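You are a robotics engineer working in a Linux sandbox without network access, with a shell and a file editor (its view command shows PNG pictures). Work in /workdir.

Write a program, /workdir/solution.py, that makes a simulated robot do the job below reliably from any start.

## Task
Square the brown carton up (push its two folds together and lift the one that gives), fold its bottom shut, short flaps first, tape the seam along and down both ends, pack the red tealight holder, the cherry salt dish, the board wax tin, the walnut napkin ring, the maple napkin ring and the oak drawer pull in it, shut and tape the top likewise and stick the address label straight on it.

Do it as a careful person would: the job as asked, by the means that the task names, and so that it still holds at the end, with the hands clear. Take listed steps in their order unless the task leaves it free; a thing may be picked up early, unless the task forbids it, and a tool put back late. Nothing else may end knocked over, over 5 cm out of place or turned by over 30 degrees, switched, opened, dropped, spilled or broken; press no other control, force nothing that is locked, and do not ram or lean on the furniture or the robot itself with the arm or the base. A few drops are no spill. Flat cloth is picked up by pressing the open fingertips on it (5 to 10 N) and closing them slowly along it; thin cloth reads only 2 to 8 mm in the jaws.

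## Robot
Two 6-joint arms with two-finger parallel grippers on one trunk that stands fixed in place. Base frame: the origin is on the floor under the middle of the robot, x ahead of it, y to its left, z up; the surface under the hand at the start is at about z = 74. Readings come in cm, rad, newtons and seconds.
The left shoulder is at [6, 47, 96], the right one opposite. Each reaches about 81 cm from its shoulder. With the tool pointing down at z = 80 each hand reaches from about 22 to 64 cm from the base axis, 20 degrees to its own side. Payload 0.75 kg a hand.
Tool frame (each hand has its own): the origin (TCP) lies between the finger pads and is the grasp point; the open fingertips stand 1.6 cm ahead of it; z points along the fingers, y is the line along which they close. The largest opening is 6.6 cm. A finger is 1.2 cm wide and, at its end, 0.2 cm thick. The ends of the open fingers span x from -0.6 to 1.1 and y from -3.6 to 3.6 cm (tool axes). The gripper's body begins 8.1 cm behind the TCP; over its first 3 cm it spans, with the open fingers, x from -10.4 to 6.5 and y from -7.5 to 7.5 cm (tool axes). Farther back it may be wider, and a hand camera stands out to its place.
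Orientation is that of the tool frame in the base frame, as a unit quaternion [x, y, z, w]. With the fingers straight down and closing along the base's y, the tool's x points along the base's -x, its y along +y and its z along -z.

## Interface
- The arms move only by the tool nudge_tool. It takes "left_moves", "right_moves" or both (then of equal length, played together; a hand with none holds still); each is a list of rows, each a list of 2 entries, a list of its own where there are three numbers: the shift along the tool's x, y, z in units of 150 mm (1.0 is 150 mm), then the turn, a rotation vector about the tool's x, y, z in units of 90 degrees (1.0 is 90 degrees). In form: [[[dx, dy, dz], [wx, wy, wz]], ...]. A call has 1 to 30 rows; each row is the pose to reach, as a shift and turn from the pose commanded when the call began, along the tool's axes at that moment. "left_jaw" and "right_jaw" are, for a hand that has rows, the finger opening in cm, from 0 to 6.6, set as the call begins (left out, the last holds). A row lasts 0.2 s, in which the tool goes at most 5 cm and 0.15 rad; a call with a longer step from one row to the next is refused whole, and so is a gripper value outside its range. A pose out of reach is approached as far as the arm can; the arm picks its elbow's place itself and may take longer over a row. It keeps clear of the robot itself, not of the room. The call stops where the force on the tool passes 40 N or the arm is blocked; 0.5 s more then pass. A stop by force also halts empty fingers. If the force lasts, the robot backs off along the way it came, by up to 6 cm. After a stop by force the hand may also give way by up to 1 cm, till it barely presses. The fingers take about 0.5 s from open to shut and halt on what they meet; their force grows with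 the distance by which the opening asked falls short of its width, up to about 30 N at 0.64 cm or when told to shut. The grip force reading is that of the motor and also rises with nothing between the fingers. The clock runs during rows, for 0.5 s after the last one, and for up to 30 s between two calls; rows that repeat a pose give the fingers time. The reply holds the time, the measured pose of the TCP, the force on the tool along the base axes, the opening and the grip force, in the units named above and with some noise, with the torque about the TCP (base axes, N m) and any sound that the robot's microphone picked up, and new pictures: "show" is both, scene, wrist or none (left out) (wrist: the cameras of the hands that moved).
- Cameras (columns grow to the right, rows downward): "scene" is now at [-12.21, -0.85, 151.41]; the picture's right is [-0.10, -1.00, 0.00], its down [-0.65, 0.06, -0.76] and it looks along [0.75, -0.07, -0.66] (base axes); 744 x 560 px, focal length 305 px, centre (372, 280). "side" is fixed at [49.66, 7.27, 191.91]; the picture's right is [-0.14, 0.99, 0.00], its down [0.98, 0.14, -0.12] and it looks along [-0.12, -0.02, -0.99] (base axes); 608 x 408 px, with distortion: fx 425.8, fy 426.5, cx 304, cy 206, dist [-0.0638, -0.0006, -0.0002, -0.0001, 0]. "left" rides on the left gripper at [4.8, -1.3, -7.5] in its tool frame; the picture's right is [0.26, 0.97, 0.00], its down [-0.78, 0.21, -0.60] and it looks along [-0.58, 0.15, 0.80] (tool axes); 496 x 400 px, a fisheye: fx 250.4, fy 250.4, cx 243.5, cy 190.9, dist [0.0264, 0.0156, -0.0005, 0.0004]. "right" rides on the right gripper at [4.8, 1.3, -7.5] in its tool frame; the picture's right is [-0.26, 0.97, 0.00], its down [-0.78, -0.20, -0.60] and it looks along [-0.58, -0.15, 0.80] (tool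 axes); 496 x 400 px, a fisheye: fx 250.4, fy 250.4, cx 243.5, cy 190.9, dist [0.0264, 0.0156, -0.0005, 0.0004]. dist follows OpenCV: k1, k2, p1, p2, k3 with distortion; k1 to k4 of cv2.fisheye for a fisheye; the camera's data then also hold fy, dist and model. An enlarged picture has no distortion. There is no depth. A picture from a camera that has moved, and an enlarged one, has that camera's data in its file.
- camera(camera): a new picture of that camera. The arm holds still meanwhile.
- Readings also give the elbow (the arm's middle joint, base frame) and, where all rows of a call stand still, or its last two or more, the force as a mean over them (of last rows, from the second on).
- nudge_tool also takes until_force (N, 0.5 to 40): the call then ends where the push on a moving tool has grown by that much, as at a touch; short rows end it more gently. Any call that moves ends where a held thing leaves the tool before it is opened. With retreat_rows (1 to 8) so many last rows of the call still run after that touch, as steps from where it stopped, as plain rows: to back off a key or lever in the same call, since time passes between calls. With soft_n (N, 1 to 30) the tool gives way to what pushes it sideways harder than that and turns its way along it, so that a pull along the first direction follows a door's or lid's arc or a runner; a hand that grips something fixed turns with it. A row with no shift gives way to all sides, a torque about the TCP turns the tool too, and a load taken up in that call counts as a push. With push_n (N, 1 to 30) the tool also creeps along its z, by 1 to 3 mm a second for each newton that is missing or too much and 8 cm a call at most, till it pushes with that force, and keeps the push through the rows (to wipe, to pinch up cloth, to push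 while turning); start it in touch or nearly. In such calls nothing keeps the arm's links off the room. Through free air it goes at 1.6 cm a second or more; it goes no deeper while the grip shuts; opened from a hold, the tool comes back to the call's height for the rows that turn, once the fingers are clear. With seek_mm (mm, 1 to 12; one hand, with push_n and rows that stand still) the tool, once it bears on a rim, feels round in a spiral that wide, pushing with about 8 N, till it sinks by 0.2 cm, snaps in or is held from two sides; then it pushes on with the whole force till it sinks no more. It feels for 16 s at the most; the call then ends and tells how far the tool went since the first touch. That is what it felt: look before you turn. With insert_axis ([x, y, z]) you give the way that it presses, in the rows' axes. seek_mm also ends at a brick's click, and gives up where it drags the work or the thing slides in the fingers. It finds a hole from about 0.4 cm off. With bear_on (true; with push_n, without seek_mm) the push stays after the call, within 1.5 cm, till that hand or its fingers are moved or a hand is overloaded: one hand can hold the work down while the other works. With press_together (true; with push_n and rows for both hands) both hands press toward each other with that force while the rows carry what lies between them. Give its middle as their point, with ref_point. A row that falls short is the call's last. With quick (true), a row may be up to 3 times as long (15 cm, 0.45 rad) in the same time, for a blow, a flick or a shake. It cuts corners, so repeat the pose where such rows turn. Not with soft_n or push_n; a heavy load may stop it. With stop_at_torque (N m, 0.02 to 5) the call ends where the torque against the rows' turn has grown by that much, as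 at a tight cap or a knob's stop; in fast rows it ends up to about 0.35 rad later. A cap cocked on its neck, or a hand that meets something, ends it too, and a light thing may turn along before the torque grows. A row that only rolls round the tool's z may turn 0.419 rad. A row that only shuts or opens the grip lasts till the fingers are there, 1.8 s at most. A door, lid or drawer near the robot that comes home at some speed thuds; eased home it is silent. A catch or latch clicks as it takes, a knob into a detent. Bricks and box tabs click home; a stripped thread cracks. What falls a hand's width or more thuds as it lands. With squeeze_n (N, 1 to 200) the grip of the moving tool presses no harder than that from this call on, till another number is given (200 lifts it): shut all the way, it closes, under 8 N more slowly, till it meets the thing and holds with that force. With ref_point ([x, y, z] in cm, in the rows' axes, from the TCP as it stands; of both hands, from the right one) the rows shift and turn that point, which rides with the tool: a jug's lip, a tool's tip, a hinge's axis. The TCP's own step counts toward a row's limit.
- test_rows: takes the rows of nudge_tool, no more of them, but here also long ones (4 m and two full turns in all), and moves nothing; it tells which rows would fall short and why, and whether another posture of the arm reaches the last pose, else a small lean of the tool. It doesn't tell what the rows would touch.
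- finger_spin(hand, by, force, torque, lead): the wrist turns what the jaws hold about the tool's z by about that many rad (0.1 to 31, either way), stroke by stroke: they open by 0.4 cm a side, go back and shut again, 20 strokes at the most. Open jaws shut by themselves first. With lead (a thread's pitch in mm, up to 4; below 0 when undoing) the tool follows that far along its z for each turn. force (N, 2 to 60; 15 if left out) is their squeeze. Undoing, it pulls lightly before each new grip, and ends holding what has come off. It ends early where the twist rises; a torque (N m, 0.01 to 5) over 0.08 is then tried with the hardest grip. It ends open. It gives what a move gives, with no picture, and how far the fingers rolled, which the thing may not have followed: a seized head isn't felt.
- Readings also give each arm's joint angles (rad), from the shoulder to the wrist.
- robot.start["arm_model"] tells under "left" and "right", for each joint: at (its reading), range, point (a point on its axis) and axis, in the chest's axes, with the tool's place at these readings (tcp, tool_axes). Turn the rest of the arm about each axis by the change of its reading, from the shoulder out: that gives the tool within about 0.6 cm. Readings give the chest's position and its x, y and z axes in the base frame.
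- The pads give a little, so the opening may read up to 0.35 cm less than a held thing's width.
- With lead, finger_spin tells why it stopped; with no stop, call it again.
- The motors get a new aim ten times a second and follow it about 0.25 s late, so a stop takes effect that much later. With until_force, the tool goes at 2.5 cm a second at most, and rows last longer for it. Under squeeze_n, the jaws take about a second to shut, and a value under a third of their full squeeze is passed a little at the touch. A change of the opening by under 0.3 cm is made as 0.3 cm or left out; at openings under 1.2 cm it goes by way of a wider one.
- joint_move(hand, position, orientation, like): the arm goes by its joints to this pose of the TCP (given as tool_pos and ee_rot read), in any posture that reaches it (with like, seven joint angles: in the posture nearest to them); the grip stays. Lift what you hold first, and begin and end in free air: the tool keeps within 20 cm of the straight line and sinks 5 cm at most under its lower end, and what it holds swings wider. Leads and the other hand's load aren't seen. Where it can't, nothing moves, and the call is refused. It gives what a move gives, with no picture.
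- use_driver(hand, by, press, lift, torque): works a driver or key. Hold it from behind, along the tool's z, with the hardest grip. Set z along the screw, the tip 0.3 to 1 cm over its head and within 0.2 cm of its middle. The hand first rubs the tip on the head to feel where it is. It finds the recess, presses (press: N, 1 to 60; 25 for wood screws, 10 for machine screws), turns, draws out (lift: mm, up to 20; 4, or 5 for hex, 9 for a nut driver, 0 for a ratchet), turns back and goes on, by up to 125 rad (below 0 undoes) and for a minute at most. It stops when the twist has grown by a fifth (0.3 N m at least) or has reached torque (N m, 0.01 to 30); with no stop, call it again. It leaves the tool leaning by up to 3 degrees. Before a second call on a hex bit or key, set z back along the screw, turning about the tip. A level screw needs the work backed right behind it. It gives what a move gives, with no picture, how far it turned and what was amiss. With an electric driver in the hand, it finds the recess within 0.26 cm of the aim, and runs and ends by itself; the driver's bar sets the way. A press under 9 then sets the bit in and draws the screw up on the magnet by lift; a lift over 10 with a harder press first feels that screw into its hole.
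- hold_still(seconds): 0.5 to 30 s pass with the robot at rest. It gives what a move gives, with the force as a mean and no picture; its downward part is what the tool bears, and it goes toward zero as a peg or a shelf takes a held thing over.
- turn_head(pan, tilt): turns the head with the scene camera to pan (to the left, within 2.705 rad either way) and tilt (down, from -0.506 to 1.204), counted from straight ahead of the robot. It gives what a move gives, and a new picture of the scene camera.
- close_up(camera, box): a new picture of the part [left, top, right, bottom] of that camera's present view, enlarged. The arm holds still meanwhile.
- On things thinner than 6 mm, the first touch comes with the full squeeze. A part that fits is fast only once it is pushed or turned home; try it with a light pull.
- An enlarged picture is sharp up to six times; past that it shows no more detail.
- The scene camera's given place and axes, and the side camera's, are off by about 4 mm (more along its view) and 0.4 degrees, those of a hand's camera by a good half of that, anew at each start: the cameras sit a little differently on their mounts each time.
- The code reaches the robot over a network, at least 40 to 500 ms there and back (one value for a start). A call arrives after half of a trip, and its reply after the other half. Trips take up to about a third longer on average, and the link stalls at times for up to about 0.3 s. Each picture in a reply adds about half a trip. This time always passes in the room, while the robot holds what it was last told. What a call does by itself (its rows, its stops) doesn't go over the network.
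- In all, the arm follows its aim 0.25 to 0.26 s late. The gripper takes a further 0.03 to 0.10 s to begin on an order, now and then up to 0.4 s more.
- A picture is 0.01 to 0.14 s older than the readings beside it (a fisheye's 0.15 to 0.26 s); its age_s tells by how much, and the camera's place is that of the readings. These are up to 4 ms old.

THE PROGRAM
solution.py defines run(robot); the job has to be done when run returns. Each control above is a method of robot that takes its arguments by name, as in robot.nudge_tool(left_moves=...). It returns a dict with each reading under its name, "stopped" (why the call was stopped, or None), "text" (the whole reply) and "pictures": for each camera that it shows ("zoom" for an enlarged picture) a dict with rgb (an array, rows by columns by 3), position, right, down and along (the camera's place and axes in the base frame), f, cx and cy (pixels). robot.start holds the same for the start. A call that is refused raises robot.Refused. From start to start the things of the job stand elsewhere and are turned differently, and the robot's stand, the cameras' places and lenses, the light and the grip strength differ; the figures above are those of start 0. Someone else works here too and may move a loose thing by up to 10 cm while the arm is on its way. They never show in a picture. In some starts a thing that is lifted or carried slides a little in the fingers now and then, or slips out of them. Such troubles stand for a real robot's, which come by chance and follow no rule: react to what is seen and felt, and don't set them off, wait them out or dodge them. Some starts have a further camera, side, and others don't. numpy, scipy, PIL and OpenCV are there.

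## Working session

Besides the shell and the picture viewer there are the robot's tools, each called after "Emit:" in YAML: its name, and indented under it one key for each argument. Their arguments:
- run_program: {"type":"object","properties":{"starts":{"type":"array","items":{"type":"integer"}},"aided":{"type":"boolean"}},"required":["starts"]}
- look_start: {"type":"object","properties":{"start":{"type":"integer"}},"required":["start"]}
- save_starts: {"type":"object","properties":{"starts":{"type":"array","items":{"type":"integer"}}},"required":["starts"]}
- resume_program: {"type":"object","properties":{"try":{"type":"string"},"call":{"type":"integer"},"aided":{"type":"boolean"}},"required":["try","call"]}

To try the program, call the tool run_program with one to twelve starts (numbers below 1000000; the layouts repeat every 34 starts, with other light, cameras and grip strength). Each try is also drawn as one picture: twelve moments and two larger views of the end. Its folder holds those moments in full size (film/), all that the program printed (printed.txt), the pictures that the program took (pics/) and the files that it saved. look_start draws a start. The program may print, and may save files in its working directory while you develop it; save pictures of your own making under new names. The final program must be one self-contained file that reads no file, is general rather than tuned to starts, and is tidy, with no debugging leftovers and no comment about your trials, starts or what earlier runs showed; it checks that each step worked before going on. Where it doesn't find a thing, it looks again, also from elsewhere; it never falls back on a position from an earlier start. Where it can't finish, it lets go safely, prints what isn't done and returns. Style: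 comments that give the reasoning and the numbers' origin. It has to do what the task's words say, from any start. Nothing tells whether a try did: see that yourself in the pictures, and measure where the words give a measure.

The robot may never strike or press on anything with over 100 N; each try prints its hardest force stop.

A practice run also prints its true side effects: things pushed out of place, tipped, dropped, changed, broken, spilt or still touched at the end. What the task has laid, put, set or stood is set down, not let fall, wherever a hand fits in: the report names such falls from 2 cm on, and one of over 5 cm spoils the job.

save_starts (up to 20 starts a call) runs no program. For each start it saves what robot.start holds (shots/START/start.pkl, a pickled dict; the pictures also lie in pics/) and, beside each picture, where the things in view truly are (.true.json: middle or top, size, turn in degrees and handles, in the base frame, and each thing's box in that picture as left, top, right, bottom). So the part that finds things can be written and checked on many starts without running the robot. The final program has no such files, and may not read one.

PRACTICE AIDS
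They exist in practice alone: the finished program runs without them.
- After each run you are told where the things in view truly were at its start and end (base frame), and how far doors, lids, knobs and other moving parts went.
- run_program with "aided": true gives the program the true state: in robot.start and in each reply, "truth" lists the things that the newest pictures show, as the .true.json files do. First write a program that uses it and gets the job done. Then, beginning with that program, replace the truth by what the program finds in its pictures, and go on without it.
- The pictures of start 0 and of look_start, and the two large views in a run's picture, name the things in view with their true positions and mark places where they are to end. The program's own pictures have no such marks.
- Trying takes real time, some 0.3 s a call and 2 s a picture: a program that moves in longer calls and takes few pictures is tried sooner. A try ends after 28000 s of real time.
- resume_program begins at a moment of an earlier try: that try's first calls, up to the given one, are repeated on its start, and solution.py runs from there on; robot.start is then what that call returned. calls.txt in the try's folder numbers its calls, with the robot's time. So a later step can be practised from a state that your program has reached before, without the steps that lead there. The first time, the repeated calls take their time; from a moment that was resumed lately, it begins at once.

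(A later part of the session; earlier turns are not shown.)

Emit:
run_program:
  starts: [12,13,14,15,16,19,22,26,29,25]
  aided: true

```text
start 12: the program ran to its end; ended at 541 s after 229 calls; force stops 0; side effects: none; picture: runs/084_start12/film.png
truly, at the start (base frame, cm): brown carton middle [47.0, -4.0, 74.2], turned -90.0 degrees; red tealight holder middle [63.2, 30.4, 76.9], turned -114.0 degrees; brown carton inside top [42.5, -4.0, 82.3], turned -90.0 degrees; cherry salt dish middle [43.8, 29.4, 76.7], turned -114.0 degrees; board wax tin middle [59.7, 22.4, 76.3], turned -114.0 degrees; walnut napkin ring middle [47.3, 37.4, 76.7], turned -114.0 degrees; maple napkin ring middle [51.7, 25.9, 76.7], turned -114.0 degrees; oak drawer pull middle [55.3, 33.9, 76.9], turned -114.0 degrees; address label middle [54.7, -56.0, 81.5], turned -90.0 degrees; brown carton left bottom flap middle [38.3, -1.0, 74.8], turned to 0.0 degrees (shut 90.0, open 0.0); brown carton front bottom flap middle [37.9, -4.0, 74.2], turned to 0.0 degrees (shut 90.0, open 0.0); brown carton back bottom flap middle [37.9, -20.0, 75.1], turned to 0.0 degrees (shut 90.0, open 0.0); brown carton left wall middle [47.0, -1.0, 74.8], turned to 2.0 degrees (shut 90.0, open 0.0); order board middle [53.5, 29.9, 74.6], turned -114.0 degrees; brown carton back wall middle [47.0, -20.0, 75.1], turned to 178.0 degrees (shut 90.0, open 0.0); brown carton left top flap middle [55.7, -1.0, 74.8], turned to 0.0 degrees (shut 90.0, open 0.0)
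truly, at the end (base frame, cm): brown carton middle [31.0, -7.5, 87.1], turned -27.0 degrees; red tealight holder middle [63.2, 30.4, 76.9], turned -114.0 degrees; cherry salt dish middle [43.8, 29.4, 76.7], turned -114.0 degrees; board wax tin middle [59.7, 22.4, 76.3], turned -114.0 degrees; walnut napkin ring middle [47.3, 37.4, 76.7], turned -114.0 degrees; maple napkin ring middle [51.7, 25.9, 76.7], turned -114.0 degrees; oak drawer pull middle [55.3, 33.9, 76.9], turned -114.0 degrees; address label middle [43.2, -64.0, 81.5], turned -29.0 degrees; label feeder middle [44.8, -61.1, 77.7], turned -29.0 degrees; red tape gun middle [47.7, -41.7, 76.9], turned 0.0 degrees; brown carton front bottom flap middle [32.5, -4.6, 94.6], turned to 53.5 degrees (shut 90.0, open 0.0); brown carton left wall middle [25.1, 4.7, 87.1], turned to 87.9 degrees (shut 90.0, open 0.0); brown carton back bottom flap middle [37.5, 3.8, 94.6], turned to 53.5 degrees (shut 90.0, open 0.0); brown carton left bottom flap middle [28.6, 2.7, 91.9], turned to 89.0 degrees (shut 90.0, open 0.0); order board middle [53.5, 29.9, 74.6], turned -114.0 degrees; brown carton back wall middle [39.0, 6.7, 87.1], turned to 92.1 degrees (shut 90.0, open 0.0)
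truly, parts that move: brown carton left bottom flap turns from 90 (shut) to 0 (open) degrees: 0 at the start, 0 to 150.5 on the way, 89 at the end; brown carton front bottom flap turns from 90 (shut) to 0 (open) degrees: 0 at the start, -5.5 to 90.5 on the way, 53.5 at the end; brown carton back bottom flap turns from 90 (shut) to 0 (open) degrees: 0 at the start, -6.2 to 90.5 on the way, 53.5 at the end; brown carton left wall turns from 90 (shut) to 0 (open) degrees: 2 at the start, 2 to 135 on the way, 87.9 at the end; brown carton back wall turns from 90 (shut) to 0 (open) degrees: 178 at the start, 45 to 178 on the way, 92.1 at the end; brown carton left top flap turns from 90 (shut) to 0 (open) degrees: 0 at the start, 0 to 0 on the way, 0 at the end; brown carton front top flap turns from 90 (shut) to 0 (open) degrees: 0 at the start, 0 to 1.7 on the way, 0.8 at the end; brown carton back top flap turns from 90 (shut) to 0 (open) degrees: 0 at the start, 0 to 6.8 on the way, 1.4 at the end
Trouble with shutting and taping its bottom: the tape gun has slipped out of the fingers.
Trouble with shutting and taping its bottom: there is no room to stand the tape gun up.
Trouble with shutting and taping its bottom: there is no room to stand the tape gun up.
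Trouble with shutting and taping its bottom: there is no room to stand the tape gun up.
Not done: shutting and taping its bottom; turning it over; moving it within reach; opening its top; packing the red tealight holder; packing the cherry salt dish; packing the board wax tin; packing the walnut napkin ring; packing the maple napkin ring; packing the oak drawer pull; shutting and taping its top; putting the tape gun back; sticking the label on.

start 13: the program ran to its end; ended at 1020 s after 417 calls; force stops 0; side effects: none; picture: runs/084_start13/film.png
truly, at the start (base frame, cm): brown carton middle [36.6, 7.7, 74.2], turned -88.0 degrees; red tealight holder middle [53.0, 33.0, 76.9], turned -141.0 degrees; brown carton inside top [32.2, 7.5, 82.3], turned -88.0 degrees; cherry salt dish middle [35.2, 41.0, 76.7], turned -141.0 degrees; board wax tin middle [46.1, 27.5, 76.3], turned -141.0 degrees; walnut napkin ring middle [42.1, 46.5, 76.7], turned -141.0 degrees; maple napkin ring middle [40.7, 34.2, 76.7], turned -141.0 degrees; oak drawer pull middle [47.5, 39.8, 76.9], turned -141.0 degrees; address label middle [48.2, -51.4, 81.5], turned -61.0 degrees; brown carton front bottom flap middle [27.5, 7.4, 74.2], turned to 0.0 degrees (shut 90.0, open 0.0); brown carton left bottom flap middle [27.8, 10.4, 74.8], turned to 0.0 degrees (shut 90.0, open 0.0); brown carton back bottom flap middle [28.1, -8.6, 75.1], turned to 0.0 degrees (shut 90.0, open 0.0); brown carton left wall middle [36.5, 10.7, 74.8], turned to 2.0 degrees (shut 90.0, open 0.0); brown carton back wall middle [37.2, -8.3, 75.1], turned to 178.0 degrees (shut 90.0, open 0.0); brown carton front top flap middle [45.7, 8.0, 74.2], turned to 0.0 degrees (shut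 90.0, open 0.0); brown carton left top flap middle [45.3, 11.0, 74.8], turned to 0.0 degrees (shut 90.0, open 0.0)
truly, at the end (base frame, cm): brown carton middle [32.5, -8.0, 79.2], turned 152.0 degrees; red tealight holder middle [37.8, 3.9, 76.2], turned -113.0 degrees; brown carton inside top [36.3, -0.7, 74.8], turned 152.0 degrees; cherry salt dish middle [35.1, -5.2, 76.0], turned -120.0 degrees; board wax tin middle [31.7, 5.7, 75.9], turned -139.0 degrees; walnut napkin ring middle [45.7, -1.8, 76.2], turned -134.0 degrees; maple napkin ring middle [42.4, -7.7, 76.2], turned -117.0 degrees; oak drawer pull middle [26.9, 0.4, 76.5], turned -145.0 degrees; address label middle [34.4, -4.3, 84.5], turned 64.0 degrees; order board middle [44.1, 37.0, 74.6], turned -141.0 degrees; label feeder middle [51.1, -49.8, 77.7], turned -61.0 degrees; red tape gun middle [44.4, -27.1, 76.9], turned -6.0 degrees
truly, parts that move: brown carton front bottom flap turns from 90 (shut) to 0 (open) degrees: 0 at the start, -5.5 to 90.5 on the way, 90 at the end; brown carton left bottom flap turns from 90 (shut) to 0 (open) degrees: 0 at the start, 0 to 152.1 on the way, 89.7 at the end; brown carton back bottom flap turns from 90 (shut) to 0 (open) degrees: 0 at the start, -5.9 to 90.5 on the way, 90 at the end; brown carton left wall turns from 90 (shut) to 0 (open) degrees: 2 at the start, 2 to 135 on the way, 90.5 at the end; brown carton back wall turns from 90 (shut) to 0 (open) degrees: 178 at the start, 45 to 178 on the way, 89.5 at the end; brown carton front top flap turns from 90 (shut) to 0 (open) degrees: 0 at the start, -87.1 to 90.3 on the way, 90.3 at the end; brown carton left top flap turns from 90 (shut) to 0 (open) degrees: 0 at the start, 0 to 140.5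 on the way, 90 at the end; brown carton back top flap turns from 90 (shut) to 0 (open) degrees: 0 at the start, -86.6 to 90.3 on the way, 90.2 at the end
Trouble with packing the walnut napkin ring: stopped in row 5 (left hand): the held thing left the tool; the commanded pose is now the measured one.
The carton is packed, taped and labelled.

start 14: the program ran to its end; ended at 1166 s after 516 calls; force stops 0; side effects: none; picture: runs/084_start14/film.png
truly, at the start (base frame, cm): brown carton middle [42.0, 11.0, 74.2], turned -90.0 degrees; red tealight holder middle [38.1, 33.2, 76.9], turned 108.0 degrees; brown carton inside top [37.5, 11.0, 82.3], turned -90.0 degrees; cherry salt dish middle [51.9, 47.0, 76.7], turned 108.0 degrees; board wax tin middle [35.4, 41.6, 76.3], turned 108.0 degrees; walnut napkin ring middle [54.6, 38.6, 76.7], turned 108.0 degrees; maple napkin ring middle [43.6, 44.3, 76.7], turned 108.0 degrees; oak drawer pull middle [46.4, 35.9, 76.9], turned 108.0 degrees; address label middle [49.7, -41.0, 81.5], turned -90.0 degrees; brown carton front bottom flap middle [32.9, 11.0, 74.2], turned to 0.0 degrees (shut 90.0, open 0.0); brown carton back bottom flap middle [32.9, -5.0, 75.1], turned to 0.0 degrees (shut 90.0, open 0.0); brown carton left bottom flap middle [33.3, 14.0, 74.8], turned to 0.0 degrees (shut 90.0, open 0.0); brown carton back wall middle [42.0, -5.0, 75.1], turned to 178.0 degrees (shut 90.0, open 0.0); brown carton left wall middle [42.0, 14.0, 74.8], turned to 2.0 degrees (shut 90.0, open 0.0); brown carton front top flap middle [51.1, 11.0, 74.2], turned to 0.0 degrees (shut 90.0, open 0.0); brown carton left top flap middle [50.7, 14.0, 74.8], turned to 0.0 degrees (shut 90.0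, open 0.0)
truly, at the end (base frame, cm): brown carton middle [32.6, -7.4, 79.2], turned 150.0 degrees; red tealight holder middle [38.2, 4.4, 76.2], turned 155.0 degrees; brown carton inside top [36.7, -0.3, 74.8], turned 150.0 degrees; cherry salt dish middle [35.7, -3.7, 76.0], turned 108.0 degrees; board wax tin middle [32.1, 6.1, 75.9], turned 109.0 degrees; walnut napkin ring middle [45.9, -1.4, 76.2], turned 99.0 degrees; maple napkin ring middle [42.6, -7.3, 76.2], turned 108.0 degrees; oak drawer pull middle [27.2, 1.1, 76.5], turned 106.0 degrees; address label middle [34.8, -3.8, 84.5], turned 60.0 degrees; order board middle [45.0, 40.1, 74.6], turned 108.0 degrees; red tape gun middle [42.9, -27.2, 76.9], turned -1.0 degrees; label feeder middle [53.0, -41.0, 77.7], turned -90.0 degrees
truly, parts that move: brown carton front bottom flap turns from 90 (shut) to 0 (open) degrees: 0 at the start, -2.3 to 90.4 on the way, 90 at the end; brown carton back bottom flap turns from 90 (shut) to 0 (open) degrees: 0 at the start, -5 to 90.4 on the way, 90 at the end; brown carton left bottom flap turns from 90 (shut) to 0 (open) degrees: 0 at the start, 0 to 152.1 on the way, 89.7 at the end; brown carton back wall turns from 90 (shut) to 0 (open) degrees: 178 at the start, 45 to 178 on the way, 90.5 at the end; brown carton left wall turns from 90 (shut) to 0 (open) degrees: 2 at the start, 2 to 135 on the way, 89.5 at the end; brown carton front top flap turns from 90 (shut) to 0 (open) degrees: 0 at the start, -85.2 to 90.3 on the way, 90.3 at the end; brown carton left top flap turns from 90 (shut) to 0 (open) degrees: 0 at the start, 0 to 140.7 on the way, 90 at the end; brown carton back top flap turns from 90 (shut) to 0 (open) degrees: 0 at the start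, -87.9 to 90.3 on the way, 90.2 at the end
Trouble with shutting and taping its bottom: tape is missing on the near end.
Trouble with shutting and taping its bottom: the carton isn't where or how it should be.
Trouble with shutting and taping its bottom: the carton isn't where or how it should be.
The carton is packed, taped and labelled.

start 15: the program ran to its end; ended at 600 s after 261 calls; force stops 0; side effects: none; picture: runs/084_start15/film.png
truly, at the start (base frame, cm): brown carton middle [40.7, -3.5, 74.2], turned -71.0 degrees; red tealight holder middle [40.6, 21.8, 76.9], turned 92.0 degrees; brown carton inside top [36.5, -5.0, 82.3], turned -71.0 degrees; cherry salt dish middle [57.6, 31.2, 76.7], turned 92.0 degrees; board wax tin middle [40.2, 30.5, 76.3], turned 92.0 degrees; walnut napkin ring middle [58.0, 22.5, 76.7], turned 92.0 degrees; maple napkin ring middle [48.9, 30.9, 76.7], turned 92.0 degrees; oak drawer pull middle [49.3, 22.1, 76.9], turned 92.0 degrees; address label middle [50.1, -60.8, 81.5], turned -73.0 degrees; brown carton left bottom flap middle [31.4, -3.6, 74.8], turned to 0.0 degrees (shut 90.0, open 0.0); brown carton front bottom flap middle [32.1, -6.5, 74.2], turned to 0.0 degrees (shut 90.0, open 0.0); order board middle [49.1, 26.5, 74.6], turned 92.0 degrees; brown carton left wall middle [39.7, -0.7, 74.8], turned to 2.0 degrees (shut 90.0, open 0.0); brown carton back bottom flap middle [37.3, -21.6, 75.1], turned to 0.0 degrees (shut 90.0, open 0.0); brown carton left top flap middle [48.0, 2.2, 74.8], turned to 0.0 degrees (shut 90.0, open 0.0); brown carton front top flap middle [49.3, -0.5, 74.2], turned to 0.0 degrees (shut 90.0, open 0.0)
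truly, at the end (base frame, cm): brown carton middle [30.7, -8.3, 87.1], turned -34.0 degrees; red tealight holder middle [40.6, 21.8, 76.9], turned 92.0 degrees; brown carton inside top [35.3, -1.6, 91.6], turned -34.0 degrees; cherry salt dish middle [57.6, 31.2, 76.7], turned 92.0 degrees; board wax tin middle [40.2, 30.5, 76.3], turned 92.0 degrees; walnut napkin ring middle [58.0, 22.5, 76.7], turned 92.0 degrees; maple napkin ring middle [48.9, 30.9, 76.7], turned 92.0 degrees; oak drawer pull middle [49.3, 22.1, 76.9], turned 92.0 degrees; address label middle [50.1, -60.8, 81.5], turned -73.0 degrees; red tape gun middle [41.8, -39.4, 76.9], turned 2.0 degrees; brown carton front bottom flap middle [33.0, -5.0, 92.2], turned to 90.3 degrees (shut 90.0, open 0.0); label feeder middle [53.2, -59.8, 77.7], turned -73.0 degrees; order board middle [49.1, 26.5, 74.6], turned 92.0 degrees; brown carton left wall middle [26.3, 4.6, 87.1], turned to 88.0 degrees (shut 90.0, open 0.0); brown carton right bottom flap middle [41.5, -5.6, 91.7], turned to 91.8 degrees (shut 90.0, open 0.0); brown carton left bottom flap middle [29.5, 2.2, 91.8], turned to 90.8 degrees (shut 90.0, open 0.0)
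truly, parts that move: brown carton left bottom flap turns from 90 (shut) to 0 (open) degrees: 0 at the start, 0 to 153.2 on the way, 90.8 at the end; brown carton front bottom flap turns from 90 (shut) to 0 (open) degrees: 0 at the start, -3.3 to 90.3 on the way, 90.3 at the end; brown carton left wall turns from 90 (shut) to 0 (open) degrees: 2 at the start, 2 to 135 on the way, 88 at the end; brown carton back bottom flap turns from 90 (shut) to 0 (open) degrees: 0 at the start, -4.7 to 90.4 on the way, 90.4 at the end; brown carton left top flap turns from 90 (shut) to 0 (open) degrees: 0 at the start, 0 to 0 on the way, 0 at the end; brown carton front top flap turns from 90 (shut) to 0 (open) degrees: 0 at the start, 0 to 1.5 on the way, 1.5 at the end; brown carton back wall turns from 90 (shut) to 0 (open) degrees: 178 at the start, 45 to 178 on the way, 92 at the end; brown carton back top flap turns from 90 (shut) to 0 (open) degrees: 0 at the start, -1.5 to 0.5 on the way, 0.5 at the end
Trouble with shutting and taping its bottom: tape is missing on the near end.
Trouble with shutting and taping its bottom: the carton isn't where or how it should be.
Trouble with shutting and taping its bottom: the carton isn't where or how it should be.
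Trouble with shutting and taping its bottom: the carton isn't where or how it should be.
Not done: shutting and taping its bottom; turning it over; moving it within reach; opening its top; packing the red tealight holder; packing the cherry salt dish; packing the board wax tin; packing the walnut napkin ring; packing the maple napkin ring; packing the oak drawer pull; shutting and taping its top; putting the tape gun back; sticking the label on.

start 16: the program ran to its end; ended at 805 s after 354 calls; force stops 0; side effects: none; picture: runs/084_start16/film.png
truly, at the start (base frame, cm): brown carton middle [39.7, 9.1, 74.2], turned -97.0 degrees; red tealight holder middle [64.2, 29.6, 76.9], turned -167.0 degrees; brown carton inside top [35.3, 9.7, 82.3], turned -97.0 degrees; cherry salt dish middle [51.7, 44.6, 76.7], turned -167.0 degrees; board wax tin middle [55.7, 27.7, 76.3], turned -167.0 degrees; walnut napkin ring middle [60.3, 46.6, 76.7], turned -167.0 degrees; maple napkin ring middle [53.7, 36.1, 76.7], turned -167.0 degrees; oak drawer pull middle [62.3, 38.1, 76.9], turned -167.0 degrees; address label middle [45.1, -48.3, 81.5], turned -125.0 degrees; brown carton back bottom flap middle [28.7, -5.6, 75.1], turned to 0.0 degrees (shut 90.0, open 0.0); brown carton front bottom flap middle [30.7, 10.2, 74.2], turned to 0.0 degrees (shut 90.0, open 0.0); brown carton back wall middle [37.8, -6.8, 75.1], turned to 178.0 degrees (shut 90.0, open 0.0); brown carton left bottom flap middle [31.4, 13.2, 74.8], turned to 0.0 degrees (shut 90.0, open 0.0); brown carton left wall middle [40.1, 12.1, 74.8], turned to 2.0 degrees (shut 90.0, open 0.0); brown carton back top flap middle [46.8, -7.9, 75.1], turned to 0.0 degrees (shut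 90.0, open 0.0); brown carton front top flap middle [48.8, 8.0, 74.2], turned to 0.0 degrees (shut 90.0, open 0.0)
truly, at the end (base frame, cm): brown carton middle [30.2, -8.3, 87.1], turned -32.0 degrees; red tealight holder middle [64.2, 29.6, 76.9], turned -167.0 degrees; brown carton inside top [34.6, -1.4, 91.6], turned -32.0 degrees; cherry salt dish middle [51.7, 44.6, 76.7], turned -167.0 degrees; board wax tin middle [55.7, 27.7, 76.3], turned -167.0 degrees; walnut napkin ring middle [60.3, 46.6, 76.7], turned -167.0 degrees; maple napkin ring middle [53.7, 36.1, 76.7], turned -167.0 degrees; oak drawer pull middle [62.3, 38.1, 76.9], turned -167.0 degrees; address label middle [45.1, -48.3, 81.5], turned -125.0 degrees; label feeder middle [47.8, -50.2, 77.7], turned -125.0 degrees; red tape gun middle [41.9, -31.1, 76.9], turned 0.0 degrees; brown carton front bottom flap middle [32.4, -4.8, 92.2], turned to 90.3 degrees (shut 90.0, open 0.0); brown carton left wall middle [25.3, 4.5, 87.1], turned to 88.8 degrees (shut 90.0, open 0.0); brown carton left bottom flap middle [28.7, 2.3, 91.8], turned to 90.7 degrees (shut 90.0, open 0.0); brown carton right bottom flap middle [40.8, -5.2, 91.6], turned to 93.1 degrees (shut 90.0, open 0.0); brown carton back wall middle [39.3, 5.4, 87.1], turned to 91.2 degrees (shut 90.0, open 0.0)
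truly, parts that move: brown carton back bottom flap turns from 90 (shut) to 0 (open) degrees: 0 at the start, -5.4 to 90.4 on the way, 90.3 at the end; brown carton front bottom flap turns from 90 (shut) to 0 (open) degrees: 0 at the start, -4.3 to 90.4 on the way, 90.3 at the end; brown carton back wall turns from 90 (shut) to 0 (open) degrees: 178 at the start, 45 to 178 on the way, 91.2 at the end; brown carton left bottom flap turns from 90 (shut) to 0 (open) degrees: 0 at the start, 0 to 150.8 on the way, 90.7 at the end; brown carton left wall turns from 90 (shut) to 0 (open) degrees: 2 at the start, 2 to 135 on the way, 88.8 at the end; brown carton back top flap turns from 90 (shut) to 0 (open) degrees: 0 at the start, -0.4 to 1 on the way, 0.6 at the end; brown carton front top flap turns from 90 (shut) to 0 (open) degrees: 0 at the start, 0 to 1.5 on the way, 1.4 at the end; brown carton left top flap turns from 90 (shut) to 0 (open) degrees: 0 at the start, 0 to 0 on the way, 0 at the end
Trouble with shutting and taping its bottom: tape is missing on the near end.
Trouble with shutting and taping its bottom: the carton isn't where or how it should be.
Trouble with shutting and taping its bottom: tape is missing on the near end.
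Trouble with shutting and taping its bottom: tape is missing on the near end.
Not done: shutting and taping its bottom; turning it over; moving it within reach; opening its top; packing the red tealight holder; packing the cherry salt dish; packing the board wax tin; packing the walnut napkin ring; packing the maple napkin ring; packing the oak drawer pull; shutting and taping its top; putting the tape gun back; sticking the label on.

start 19: the program ran to its end; ended at 451 s after 223 calls; force stops 0; side effects: none; picture: runs/084_start19/film.png
truly, at the start (base frame, cm): brown carton middle [46.8, 0.1, 74.2], turned -106.0 degrees; red tealight holder middle [59.8, 25.3, 76.9], turned -178.0 degrees; brown carton inside top [42.6, 1.4, 82.3], turned -106.0 degrees; cherry salt dish middle [50.4, 42.3, 76.7], turned -178.0 degrees; board wax tin middle [51.0, 25.0, 76.3], turned -178.0 degrees; walnut napkin ring middle [59.2, 42.6, 76.7], turned -178.0 degrees; maple napkin ring middle [50.7, 33.6, 76.7], turned -178.0 degrees; oak drawer pull middle [59.5, 34.0, 76.9], turned -178.0 degrees; address label middle [48.1, -55.6, 81.5], turned -80.0 degrees; order board middle [55.1, 33.8, 74.6], turned -178.0 degrees; brown carton back bottom flap middle [33.5, -12.6, 75.1], turned to 0.0 degrees (shut 90.0, open 0.0); brown carton front bottom flap middle [38.1, 2.7, 74.2], turned to 0.0 degrees (shut 90.0, open 0.0); brown carton left bottom flap middle [39.3, 5.5, 74.8], turned to 0.0 degrees (shut 90.0, open 0.0); brown carton back wall middle [42.3, -15.2, 75.1], turned to 178.0 degrees (shut 90.0, open 0.0); brown carton left wall middle [47.7, 3.0, 74.8], turned to 2.0 degrees (shut 90.0, open 0.0); brown carton left top flap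 middle [56.1, 0.5, 74.8], turned to 0.0 degrees (shut 90.0, open 0.0)
truly, at the end (base frame, cm): brown carton middle [31.5, -8.3, 87.1], turned -29.0 degrees; red tealight holder middle [59.8, 25.3, 76.9], turned -178.0 degrees; cherry salt dish middle [50.4, 42.3, 76.7], turned -178.0 degrees; board wax tin middle [51.0, 25.0, 76.3], turned -178.0 degrees; walnut napkin ring middle [59.2, 42.6, 76.7], turned -178.0 degrees; maple napkin ring middle [50.7, 33.6, 76.7], turned -178.0 degrees; oak drawer pull middle [59.5, 34.0, 76.9], turned -178.0 degrees; address label middle [48.1, -55.6, 81.5], turned -80.0 degrees; red tape gun middle [41.5, -36.7, 76.9], turned -6.0 degrees; label feeder middle [51.4, -55.0, 77.7], turned -80.0 degrees; brown carton front bottom flap middle [33.0, -5.5, 94.6], turned to 53.5 degrees (shut 90.0, open 0.0); brown carton left wall middle [25.8, 4.1, 87.1], turned to 88.4 degrees (shut 90.0, open 0.0); order board middle [55.1, 33.8, 74.6], turned -178.0 degrees; brown carton left bottom flap middle [29.3, 2.1, 91.9], turned to 88.5 degrees (shut 90.0, open 0.0); brown carton back bottom flap middle [38.1, 2.9, 94.6], turned to 53.5 degrees (shut 90.0, open 0.0); brown carton back wall middle [39.7, 5.8, 87.1], turned to 91.6 degrees (shut 90.0, open 0.0)
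truly, parts that move: brown carton back bottom flap turns from 90 (shut) to 0 (open) degrees: 0 at the start, -6.7 to 90.7 on the way, 53.5 at the end; brown carton front bottom flap turns from 90 (shut) to 0 (open) degrees: 0 at the start, -4.3 to 90.7 on the way, 53.5 at the end; brown carton left bottom flap turns from 90 (shut) to 0 (open) degrees: 0 at the start, 0 to 149.9 on the way, 88.5 at the end; brown carton back wall turns from 90 (shut) to 0 (open) degrees: 178 at the start, 45 to 178 on the way, 91.6 at the end; brown carton left wall turns from 90 (shut) to 0 (open) degrees: 2 at the start, 2 to 135 on the way, 88.4 at the end; brown carton left top flap turns from 90 (shut) to 0 (open) degrees: 0 at the start, 0 to 0 on the way, 0 at the end; brown carton front top flap turns from 90 (shut) to 0 (open) degrees: 0 at the start, -0.2 to 1.6 on the way, 0 at the end; brown carton right bottom flap turns from 90 (shut) to 0 (open) degrees: -0 at the start, -0 to 158.5 on the way, 93.4 at the end
Trouble with shutting and taping its bottom: the tape gun has slipped out of the fingers.
Trouble with shutting and taping its bottom: the tape gun has slipped out of the fingers.
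Trouble with shutting and taping its bottom: there is no room to stand the tape gun up.
Trouble with shutting and taping its bottom: there is no room to stand the tape gun up.
Not done: shutting and taping its bottom; turning it over; moving it within reach; opening its top; packing the red tealight holder; packing the cherry salt dish; packing the board wax tin; packing the walnut napkin ring; packing the maple napkin ring; packing the oak drawer pull; shutting and taping its top; putting the tape gun back; sticking the label on.

start 22: the program ran to its end; ended at 1027 s after 418 calls; force stops 0; side effects: none; picture: runs/084_start22/film.png
truly, at the start (base frame, cm): brown carton middle [47.3, 7.7, 74.2], turned -91.0 degrees; red tealight holder middle [63.8, 46.1, 76.9], turned -79.0 degrees; brown carton inside top [42.8, 7.8, 82.3], turned -91.0 degrees; cherry salt dish middle [48.4, 34.2, 76.7], turned -79.0 degrees; board wax tin middle [65.5, 37.5, 76.3], turned -79.0 degrees; walnut napkin ring middle [46.7, 42.9, 76.7], turned -79.0 degrees; maple napkin ring middle [56.9, 35.8, 76.7], turned -79.0 degrees; oak drawer pull middle [55.3, 44.5, 76.9], turned -79.0 degrees; address label middle [66.2, -49.6, 81.5], turned -79.0 degrees; brown carton back bottom flap middle [37.9, -8.1, 75.1], turned to 0.0 degrees (shut 90.0, open 0.0); brown carton back wall middle [47.1, -8.3, 75.1], turned to 178.0 degrees (shut 90.0, open 0.0); brown carton front bottom flap middle [38.1, 7.8, 74.2], turned to 0.0 degrees (shut 90.0, open 0.0); brown carton left bottom flap middle [38.6, 10.9, 74.8], turned to 0.0 degrees (shut 90.0, open 0.0); brown carton left wall middle [47.3, 10.7, 74.8], turned to 2.0 degrees (shut 90.0, open 0.0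); brown carton back top flap middle [56.2, -8.4, 75.1], turned to 0.0 degrees (shut 90.0, open 0.0); order board middle [56.1, 40.2, 74.6], turned -79.0 degrees
truly, at the end (base frame, cm): brown carton middle [35.7, -7.7, 79.2], turned 150.0 degrees; red tealight holder middle [41.5, 3.8, 76.2], turned -113.0 degrees; brown carton inside top [39.8, -0.7, 74.8], turned 150.0 degrees; cherry salt dish middle [38.4, -5.0, 76.0], turned -73.0 degrees; board wax tin middle [35.3, 6.4, 75.9], turned 11.0 degrees; walnut napkin ring middle [49.1, -1.8, 76.2], turned -68.0 degrees; maple napkin ring middle [45.6, -7.9, 76.2], turned -70.0 degrees; oak drawer pull middle [30.5, 1.1, 76.5], turned -75.0 degrees; address label middle [37.9, -4.2, 84.5], turned 59.0 degrees; order board middle [56.1, 40.2, 74.6], turned -79.0 degrees; red tape gun middle [53.5, -28.2, 76.9], turned -12.0 degrees
truly, parts that move: brown carton back bottom flap turns from 90 (shut) to 0 (open) degrees: 0 at the start, -5.4 to 90.3 on the way, 90 at the end; brown carton back wall turns from 90 (shut) to 0 (open) degrees: 178 at the start, 45 to 178 on the way, 90.3 at the end; brown carton front bottom flap turns from 90 (shut) to 0 (open) degrees: 0 at the start, -3.9 to 90.3 on the way, 90 at the end; brown carton left bottom flap turns from 90 (shut) to 0 (open) degrees: 0 at the start, 0 to 153.6 on the way, 89.7 at the end; brown carton left wall turns from 90 (shut) to 0 (open) degrees: 2 at the start, 2 to 135 on the way, 89.7 at the end; brown carton back top flap turns from 90 (shut) to 0 (open) degrees: 0 at the start, -85.3 to 90.3 on the way, 90.2 at the end; brown carton left top flap turns from 90 (shut) to 0 (open) degrees: 0 at the start, 0 to 140.8 on the way, 90 at the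 end; brown carton front top flap turns from 90 (shut) to 0 (open) degrees: 0 at the start, -85.9 to 90.3 on the way, 90.3 at the end
The carton is packed, taped and labelled.

start 26: the program ran to its end; ended at 935 s after 405 calls; force stops 0; side effects: none; picture: runs/084_start26/film.png
truly, at the start (base frame, cm): brown carton middle [47.0, 4.2, 74.2], turned -84.0 degrees; red tealight holder middle [51.6, 27.1, 76.9], turned 100.0 degrees; brown carton inside top [42.5, 3.7, 82.3], turned -84.0 degrees; cherry salt dish middle [67.2, 38.7, 76.7], turned 100.0 degrees; board wax tin middle [50.1, 35.8, 76.3], turned 100.0 degrees; walnut napkin ring middle [68.7, 30.0, 76.7], turned 100.0 degrees; maple napkin ring middle [58.7, 37.2, 76.7], turned 100.0 degrees; oak drawer pull middle [60.1, 28.6, 76.9], turned 100.0 degrees; address label middle [55.6, -47.8, 81.5], turned -76.0 degrees; order board middle [59.4, 32.9, 74.6], turned 100.0 degrees; brown carton back bottom flap middle [39.7, -12.7, 75.1], turned to 0.0 degrees (shut 90.0, open 0.0); brown carton front bottom flap middle [37.9, 3.2, 74.2], turned to 0.0 degrees (shut 90.0, open 0.0); brown carton left bottom flap middle [38.0, 6.2, 74.8], turned to 0.0 degrees (shut 90.0, open 0.0); brown carton left wall middle [46.6, 7.2, 74.8], turned to 2.0 degrees (shut 90.0, open 0.0); brown carton back wall middle [48.8, -11.7, 75.1], turned to 178.0 degrees (shut 90.0, open 0.0); brown carton left top flap middle [55.3, 8.2, 74.8], turned to 0.0 degrees (shut 90.0, open 0.0)
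truly, at the end (base frame, cm): brown carton middle [36.2, -7.4, 87.1], turned -33.0 degrees; red tealight holder middle [51.6, 27.1, 76.9], turned 100.0 degrees; brown carton inside top [40.6, -0.5, 91.6], turned -33.0 degrees; cherry salt dish middle [67.2, 38.7, 76.7], turned 100.0 degrees; board wax tin middle [50.1, 35.8, 76.3], turned 100.0 degrees; walnut napkin ring middle [68.7, 30.0, 76.7], turned 100.0 degrees; maple napkin ring middle [58.7, 37.2, 76.7], turned 100.0 degrees; oak drawer pull middle [60.1, 28.6, 76.9], turned 100.0 degrees; address label middle [55.6, -47.8, 81.5], turned -76.0 degrees; brown carton left wall middle [31.2, 5.5, 87.1], turned to 90.0 degrees (shut 90.0, open 0.0); brown carton left bottom flap middle [34.6, 3.3, 91.7], turned to 91.1 degrees (shut 90.0, open 0.0); label feeder middle [58.8, -47.0, 77.7], turned -76.0 degrees; red tape gun middle [52.9, -28.3, 76.9], turned -7.0 degrees; brown carton front bottom flap middle [38.4, -4.0, 92.2], turned to 90.3 degrees (shut 90.0, open 0.0)
truly, parts that move: brown carton back bottom flap turns from 90 (shut) to 0 (open) degrees: 0 at the start, -5 to 90.4 on the way, 90.3 at the end; brown carton front bottom flap turns from 90 (shut) to 0 (open) degrees: 0 at the start, -5.3 to 90.4 on the way, 90.3 at the end; brown carton left bottom flap turns from 90 (shut) to 0 (open) degrees: 0 at the start, 0 to 154.4 on the way, 91.1 at the end; brown carton left wall turns from 90 (shut) to 0 (open) degrees: 2 at the start, 2 to 135 on the way, 90 at the end; brown carton back wall turns from 90 (shut) to 0 (open) degrees: 178 at the start, 45 to 178 on the way, 90 at the end; brown carton left top flap turns from 90 (shut) to 0 (open) degrees: 0 at the start, 0 to 0 on the way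, 0 at the end; brown carton front top flap turns from 90 (shut) to 0 (open) degrees: 0 at the start, 0 to 1.7 on the way, 1.4 at the end; brown carton right bottom flap turns from 90 (shut) to 0 (open) degrees: -0 at the start, -0 to 144.8 on the way, 90 at the end
Trouble with shutting and taping its bottom: tape is missing on the near end.
Trouble with shutting and taping its bottom: tape is missing on the near end.
Trouble with shutting and taping its bottom: tape is missing on the near end.
Trouble with shutting and taping its bottom: tape is missing on the near end.
Not done: shutting and taping its bottom; turning it over; moving it within reach; opening its top; packing the red tealight holder; packing the cherry salt dish; packing the board wax tin; packing the walnut napkin ring; packing the maple napkin ring; packing the oak drawer pull; shutting and taping its top; putting the tape gun back; sticking the label on.

start 29: the program ran to its end; ended at 535 s after 259 calls; force stops 0; side effects: none; picture: runs/084_start29/film.png
truly, at the start (base frame, cm): brown carton middle [42.1, -6.0, 74.2], turned -94.0 degrees; red tealight holder middle [46.5, 29.6, 76.9], turned 4.0 degrees; brown carton inside top [37.6, -5.6, 82.3], turned -94.0 degrees; cherry salt dish middle [56.5, 12.8, 76.7], turned 4.0 degrees; board wax tin middle [55.3, 30.2, 76.3], turned 4.0 degrees; walnut napkin ring middle [47.7, 12.2, 76.7], turned 4.0 degrees; maple napkin ring middle [55.9, 21.5, 76.7], turned 4.0 degrees; oak drawer pull middle [47.1, 20.9, 76.9], turned 4.0 degrees; address label middle [54.9, -59.1, 81.5], turned -98.0 degrees; brown carton back bottom flap middle [31.7, -21.2, 75.1], turned to 0.0 degrees (shut 90.0, open 0.0); brown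 carton front bottom flap middle [33.0, -5.3, 74.2], turned to 0.0 degrees (shut 90.0, open 0.0); brown carton left bottom flap middle [33.6, -2.3, 74.8], turned to 0.0 degrees (shut 90.0, open 0.0); brown carton back wall middle [40.8, -21.9, 75.1], turned to 178.0 degrees (shut 90.0, open 0.0); brown carton left wall middle [42.3, -3.0, 74.8], turned to 2.0 degrees (shut 90.0, open 0.0); brown carton back top flap middle [50.0, -22.6, 75.1], turned to 0.0 degrees (shut 90.0, open 0.0); brown carton front top flap middle [51.2, -6.7, 74.2], turned to 0.0 degrees (shut 90.0, open 0.0)
truly, at the end (base frame, cm): brown carton middle [30.7, -8.2, 87.1], turned -29.0 degrees; red tealight holder middle [46.5, 29.6, 76.9], turned 4.0 degrees; brown carton inside top [34.7, -1.1, 91.6], turned -29.0 degrees; cherry salt dish middle [56.5, 12.8, 76.7], turned 4.0 degrees; board wax tin middle [55.3, 30.2, 76.3], turned 4.0 degrees; walnut napkin ring middle [47.7, 12.2, 76.7], turned 4.0 degrees; maple napkin ring middle [55.9, 21.5, 76.7], turned 4.0 degrees; oak drawer pull middle [47.1, 20.9, 76.9], turned 4.0 degrees; address label middle [54.9, -59.1, 81.5], turned -98.0 degrees; red tape gun middle [43.4, -41.8, 76.9], turned -12.0 degrees; brown carton front bottom flap middle [32.7, -4.7, 92.2], turned to 90.4 degrees (shut 90.0, open 0.0); brown carton left wall middle [24.8, 4.5, 87.1], turned to 90.7 degrees (shut 90.0, open 0.0); brown carton left bottom flap middle [28.4, 2.5, 91.7], turned to 91.2 degrees (shut 90.0, open 0.0); brown carton back wall middle [38.5, 6.2, 87.1], turned to 89.3 degrees (shut 90.0, open 0.0); brown carton front top flap middle [30.7, -8.1, 78.0], turned to 1.4 degrees (shut 90.0, open 0.0); brown carton back bottom flap middle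 [36.5, 2.6, 92.2], turned to 90.4 degrees (shut 90.0, open 0.0)
truly, parts that move: brown carton back bottom flap turns from 90 (shut) to 0 (open) degrees: 0 at the start, -5.7 to 90.5 on the way, 90.4 at the end; brown carton front bottom flap turns from 90 (shut) to 0 (open) degrees: 0 at the start, -2.4 to 90.5 on the way, 90.4 at the end; brown carton left bottom flap turns from 90 (shut) to 0 (open) degrees: 0 at the start, 0 to 149.1 on the way, 91.2 at the end; brown carton back wall turns from 90 (shut) to 0 (open) degrees: 178 at the start, 45 to 178 on the way, 89.3 at the end; brown carton left wall turns from 90 (shut) to 0 (open) degrees: 2 at the start, 2 to 135 on the way, 90.7 at the end; brown carton back top flap turns from 90 (shut) to 0 (open) degrees: 0 at the start, 0 to 1.2 on the way, 1.2 at the end; brown carton front top flap turns from 90 (shut) to 0 (open) degrees: 0 at the start, 0 to 1.8 on the way, 1.4 at the end; brown carton left top flap turns from 90 (shut) to 0 (open) degrees: 0 at the start, 0 to 0 on the way, 0 at the end
Trouble with shutting and taping its bottom: tape is missing on the near end.
Trouble with shutting and taping its bottom: the carton isn't where or how it should be.
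Trouble with shutting and taping its bottom: the carton isn't where or how it should be.
Trouble with shutting and taping its bottom: the carton isn't where or how it should be.
Not done: shutting and taping its bottom; turning it over; moving it within reach; opening its top; packing the red tealight holder; packing the cherry salt dish; packing the board wax tin; packing the walnut napkin ring; packing the maple napkin ring; packing the oak drawer pull; shutting and taping its top; putting the tape gun back; sticking the label on.

start 25: the program ran to its end; ended at 935 s after 442 calls; force stops 0; side effects: none; picture: runs/084_start25/film.png
truly, at the start (base frame, cm): red tealight holder middle [55.4, 25.1, 76.9], turned 166.0 degrees; brown carton inside top [41.2, 6.9, 82.3], turned -121.0 degrees; cherry salt dish middle [51.0, 44.1, 76.7], turned 166.0 degrees; board wax tin middle [46.8, 27.2, 76.3], turned 166.0 degrees; walnut napkin ring middle [59.6, 42.0, 76.7], turned 166.0 degrees; maple napkin ring middle [48.9, 35.7, 76.7], turned 166.0 degrees; oak drawer pull middle [57.5, 33.5, 76.9], turned 166.0 degrees; address label middle [49.2, -51.0, 81.5], turned -74.0 degrees; brown carton back bottom flap middle [28.9, -4.3, 75.1], turned to 0.0 degrees (shut 90.0, open 0.0); brown carton back wall middle [36.7, -9.1, 75.1], turned to 178.0 degrees (shut 90.0, open 0.0); brown carton front bottom flap middle [37.2, 9.3, 74.2], turned to 0.0 degrees (shut 90.0, open 0.0); brown carton left bottom flap middle [39.1, 11.7, 74.8], turned to 0.0 degrees (shut 90.0, open 0.0); brown carton left wall middle [46.6, 7.2, 74.8], turned to 2.0 degrees (shut 90.0, open 0.0); brown carton back top flap middle [44.5, -13.8, 75.1], turned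 to 0.0 degrees (shut 90.0, open 0.0); order board middle [53.2, 34.6, 74.6], turned 166.0 degrees; brown carton front top flap middle [52.9, -0.2, 74.2], turned to 0.0 degrees (shut 90.0, open 0.0)
truly, at the end (base frame, cm): brown carton middle [32.6, -6.2, 79.2], turned 149.0 degrees; red tealight holder middle [38.7, 5.3, 76.2], turned 149.0 degrees; brown carton inside top [36.9, 0.8, 74.8], turned 149.0 degrees; cherry salt dish middle [35.5, -3.2, 76.0], turned 165.0 degrees; board wax tin middle [32.5, 7.5, 75.9], turned 164.0 degrees; walnut napkin ring middle [46.1, -0.7, 76.2], turned 164.0 degrees; maple napkin ring middle [42.5, -6.5, 76.2], turned 175.0 degrees; oak drawer pull middle [27.5, 2.6, 76.5], turned -130.0 degrees; address label middle [49.2, -51.0, 81.5], turned -74.0 degrees; label feeder middle [52.4, -50.1, 77.7], turned -74.0 degrees; order board middle [53.2, 34.6, 74.6], turned 166.0 degrees
truly, parts that move: brown carton back bottom flap turns from 90 (shut) to 0 (open) degrees: 0 at the start, -5.2 to 90.4 on the way, 90 at the end; brown carton back wall turns from 90 (shut) to 0 (open) degrees: 178 at the start, 45 to 178 on the way, 90.3 at the end; brown carton front bottom flap turns from 90 (shut) to 0 (open) degrees: 0 at the start, -4.8 to 90.4 on the way, 90 at the end; brown carton left bottom flap turns from 90 (shut) to 0 (open) degrees: 0 at the start, 0 to 150 on the way, 89.7 at the end; brown carton left wall turns from 90 (shut) to 0 (open) degrees: 2 at the start, 2 to 135 on the way, 89.7 at the end; brown carton back top flap turns from 90 (shut) to 0 (open) degrees: 0 at the start, -87.3 to 90.3 on the way, 90.3 at the end; brown carton front top flap turns from 90 (shut) to 0 (open) degrees: 0 at the start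, -86.3 to 90.3 on the way, 90.3 at the end; brown carton left top flap turns from 90 (shut) to 0 (open) degrees: 0 at the start, 0 to 140.5 on the way, 90 at the end
Trouble with shutting and taping its top: the tape gun has slipped out of the fingers.
Trouble with shutting and taping its top: the tape gun can't be seen.
Trouble with shutting and taping its top: the tape gun can't be seen.
Trouble with shutting and taping its top: the carton isn't where or how it should be.
Not done: shutting and taping its top; putting the tape gun back; sticking the label on.
```

```bash
cd /workdir; dev/LL 084 '\(-12.6, -1.7, 39, -5.5|\(-12.6, -5.4|\(-12.6, -5.2|  end |stopped' 175 | sed 's/, 39, /,/; s/rigid [^ ]* //; s/ f9.*//; s/ lag [^ ]* / /; s/roller //; s/(-12.6, //; s/, 0):/:/' | grep -v 'end \[[67] [67] [67]' | cut -c1-90 | awk '/####/{n=0} {n++; if(n<10) print}'
```

```text
#### runs/084_start12
  [150] stopped: stopped in row 7 (right hand): the held thing left the tool; the commande
#### runs/084_start13
  [155] -1.7,-5.5: -12.6,0.3,-1.3 p37 lean 3 w 2.29 rip
  [156] -5.4,-5.5: -12.7,0.1,-4.9 p38 lean 2 w 2.35 rip,rip
  [159] -5.2, 53, -3: -13.0,-0.7,-5.7 p55 lean 0 w 2.35 snap
  end [4 4 4 4 4 4 4 4 4 4 4 4 4 4 4 4 4]
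  [257] stopped: stopped in row 5 (left hand): the held thing left the tool; the commanded
RETRY [257] stopped in row 5 (left hand): the held thing left the tool; the commanded pose
  [362] -1.7,-5.5: -12.7,-0.2,-1.1 p37 lean 2 w 2.29 rip
  [363] -5.4,-5.5: -12.7,-0.4,-4.6 p37 lean 1 w 2.31 rip,rip
#### runs/084_start14
  [155] -1.7,-5.5: -12.8,0.3,-1.6 p39 lean 2 w 2.34 
  [156] -5.4,-5.5: -12.7,-0.1,-5.2 p39 lean 1 w 2.42 rip,rip
  [159] -5.2, 53, -3: -13.4,-0.9,-5.8 p57 lean -0 w 2.42 
  end [4 4 4 4 4 4 4 4 4 4 4 3 2 0 0 0 0]
  [261] -1.7,-5.5: -12.6,-0.6,-2.6 p41 lean 0 w 2.42 
  [262] -5.4,-5.5: -12.6,-0.7,-6.2 p41 lean -1 w 2.5 snap,rip
  [265] -5.2, 53, -3: -13.8,-1.4,-6.4 p58 lean -2 w 2.5 
  end [4 4 4 4 4 4 4 4 4 4 4 4 4 4 4 4 4]
#### runs/084_start15
  [164] -1.7,-5.5: -12.8,-0.4,-2.0 p41 lean 5 w 2.42 
  [165] -5.4,-5.5: -12.7,-0.7,-5.5 p40 lean 4 w 2.5 rip
  [168] -5.2, 53, -3: -13.6,-1.4,-5.9 p58 lean 3 w 2.5 snap
  end [2 4 4 4 4 4 4 4 4 4 4 4 4 4 3 1 0]
#### runs/084_start16
  [157] -1.7,-5.5: -12.7,-0.4,-1.9 p39 lean 3 w 2.38 
  [158] -5.4,-5.5: -12.7,-0.6,-5.5 p40 lean 1 w 2.46 
  [161] -5.2, 53, -3: -13.7,-1.3,-6.1 p57 lean 0 w 2.46 snap
  end [0 0 0 0 0 0 0 0 0 0 0 0 0 0 0 0 0]
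  [245] -1.7,-5.5: -12.7,-0.4,-1.6 p39 lean 2 w 2.38 
  [246] -5.4,-5.5: -12.8,-0.5,-5.3 p40 lean 1 w 2.46 
  [249] -5.2, 53, -3: -13.2,-1.3,-5.9 p56 lean -0 w 2.46 snap
  end [0 0 0 0 0 0 0 0 0 0 0 0 0 0 0 0 0]
#### runs/084_start19
  [128] stopped: stopped in row 8 (right hand): the held thing left the tool; the commande
  [160] stopped: stopped in row 13 (right hand): the held thing left the tool; the command
#### runs/084_start22
  [164] -1.7,-5.5: -12.7,-0.2,-1.3 p38 lean 2 w 2.3 rip
  [165] -5.4,-5.5: -12.8,-0.4,-5.1 p38 lean -0 w 2.35 rip,rip
  [168] -5.2, 53, -3: -12.9,-1.2,-5.6 p55 lean -1 w 2.35 snap
  end [4 4 4 4 4 4 4 4 4 4 4 4 4 4 4 4 4]
  [365] -1.7,-5.5: -12.7,-0.8,-1.3 p38 lean -1 w 2.28 rip
  [366] -5.4,-5.5: -12.7,-0.8,-4.9 p38 lean -2 w 2.35 rip,rip
  [369] -5.2, 53, -3: -12.9,-1.3,-5.5 p54 lean -1 w 2.35 snap
  end [4 4 4 4 4 4 4 4 4 4 4 4 4 4 4 4 4]
#### runs/084_start25
  [155] -1.7,-5.5: -12.6,-0.5,-2.7 p41 lean 1 w 2.43 
  [156] -5.4,-5.5: -12.7,-0.9,-6.3 p42 lean -1 w 2.49 rip
  [159] -5.2, 53, -3: -14.0,-1.3,-6.6 p58 lean -1 w 2.49 
  end [4 4 4 4 4 4 4 4 4 4 4 4 4 4 4 4 4]
  [347] -1.7,-5.5: -12.8,-1.1,-1.7 p39 lean 1 w 2.37 
  [348] -5.4,-5.5: -12.8,-1.1,-5.2 p39 lean -0 w 2.43 rip,rip
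  [351] -5.2, 53, -3: -13.3,-1.8,-5.8 p57 lean -1 w 2.43 snap
  [358] stopped: stopped in row 16 (right hand): the held thing left the tool; the command
#### runs/084_start26
  [161] -1.7,-5.5: -12.7,-0.1,-1.6 p39 lean 2 w 2.32 
  [162] -5.4,-5.5: -12.6,-0.7,-5.1 p38 lean -1 w 2.39 rip
  [165] -5.2, 53, -3: -12.9,-0.9,-5.5 p55 lean -1 w 2.39 snap
  end [4 4 4 4 4 4 4 4 4 4 4 4 2 0 0 0 0]
  [230] -1.7,-5.5: -12.7,-0.2,-1.8 p39 lean 2 w 2.35 
  [231] -5.4,-5.5: -12.6,-0.5,-5.3 p39 lean 0 w 2.42 rip
  [234] -5.2, 53, -3: -13.2,-1.0,-5.8 p56 lean -0 w 2.42 
  end [4 4 4 4 4 4 4 4 4 4 4 4 2 0 0 0 0]
#### runs/084_start29
  [162] -1.7,-5.5: -12.8,-0.3,-1.9 p39 lean 3 w 2.38 
  [163] -5.4,-5.5: -12.7,-0.5,-5.4 p40 lean 2 w 2.45 
  [166] -5.2, 53, -3: -13.4,-1.3,-6.0 p57 lean 1 w 2.45 
  end [0 0 0 0 0 0 0 0 0 0 0 0 0 0 0 0 0]
```

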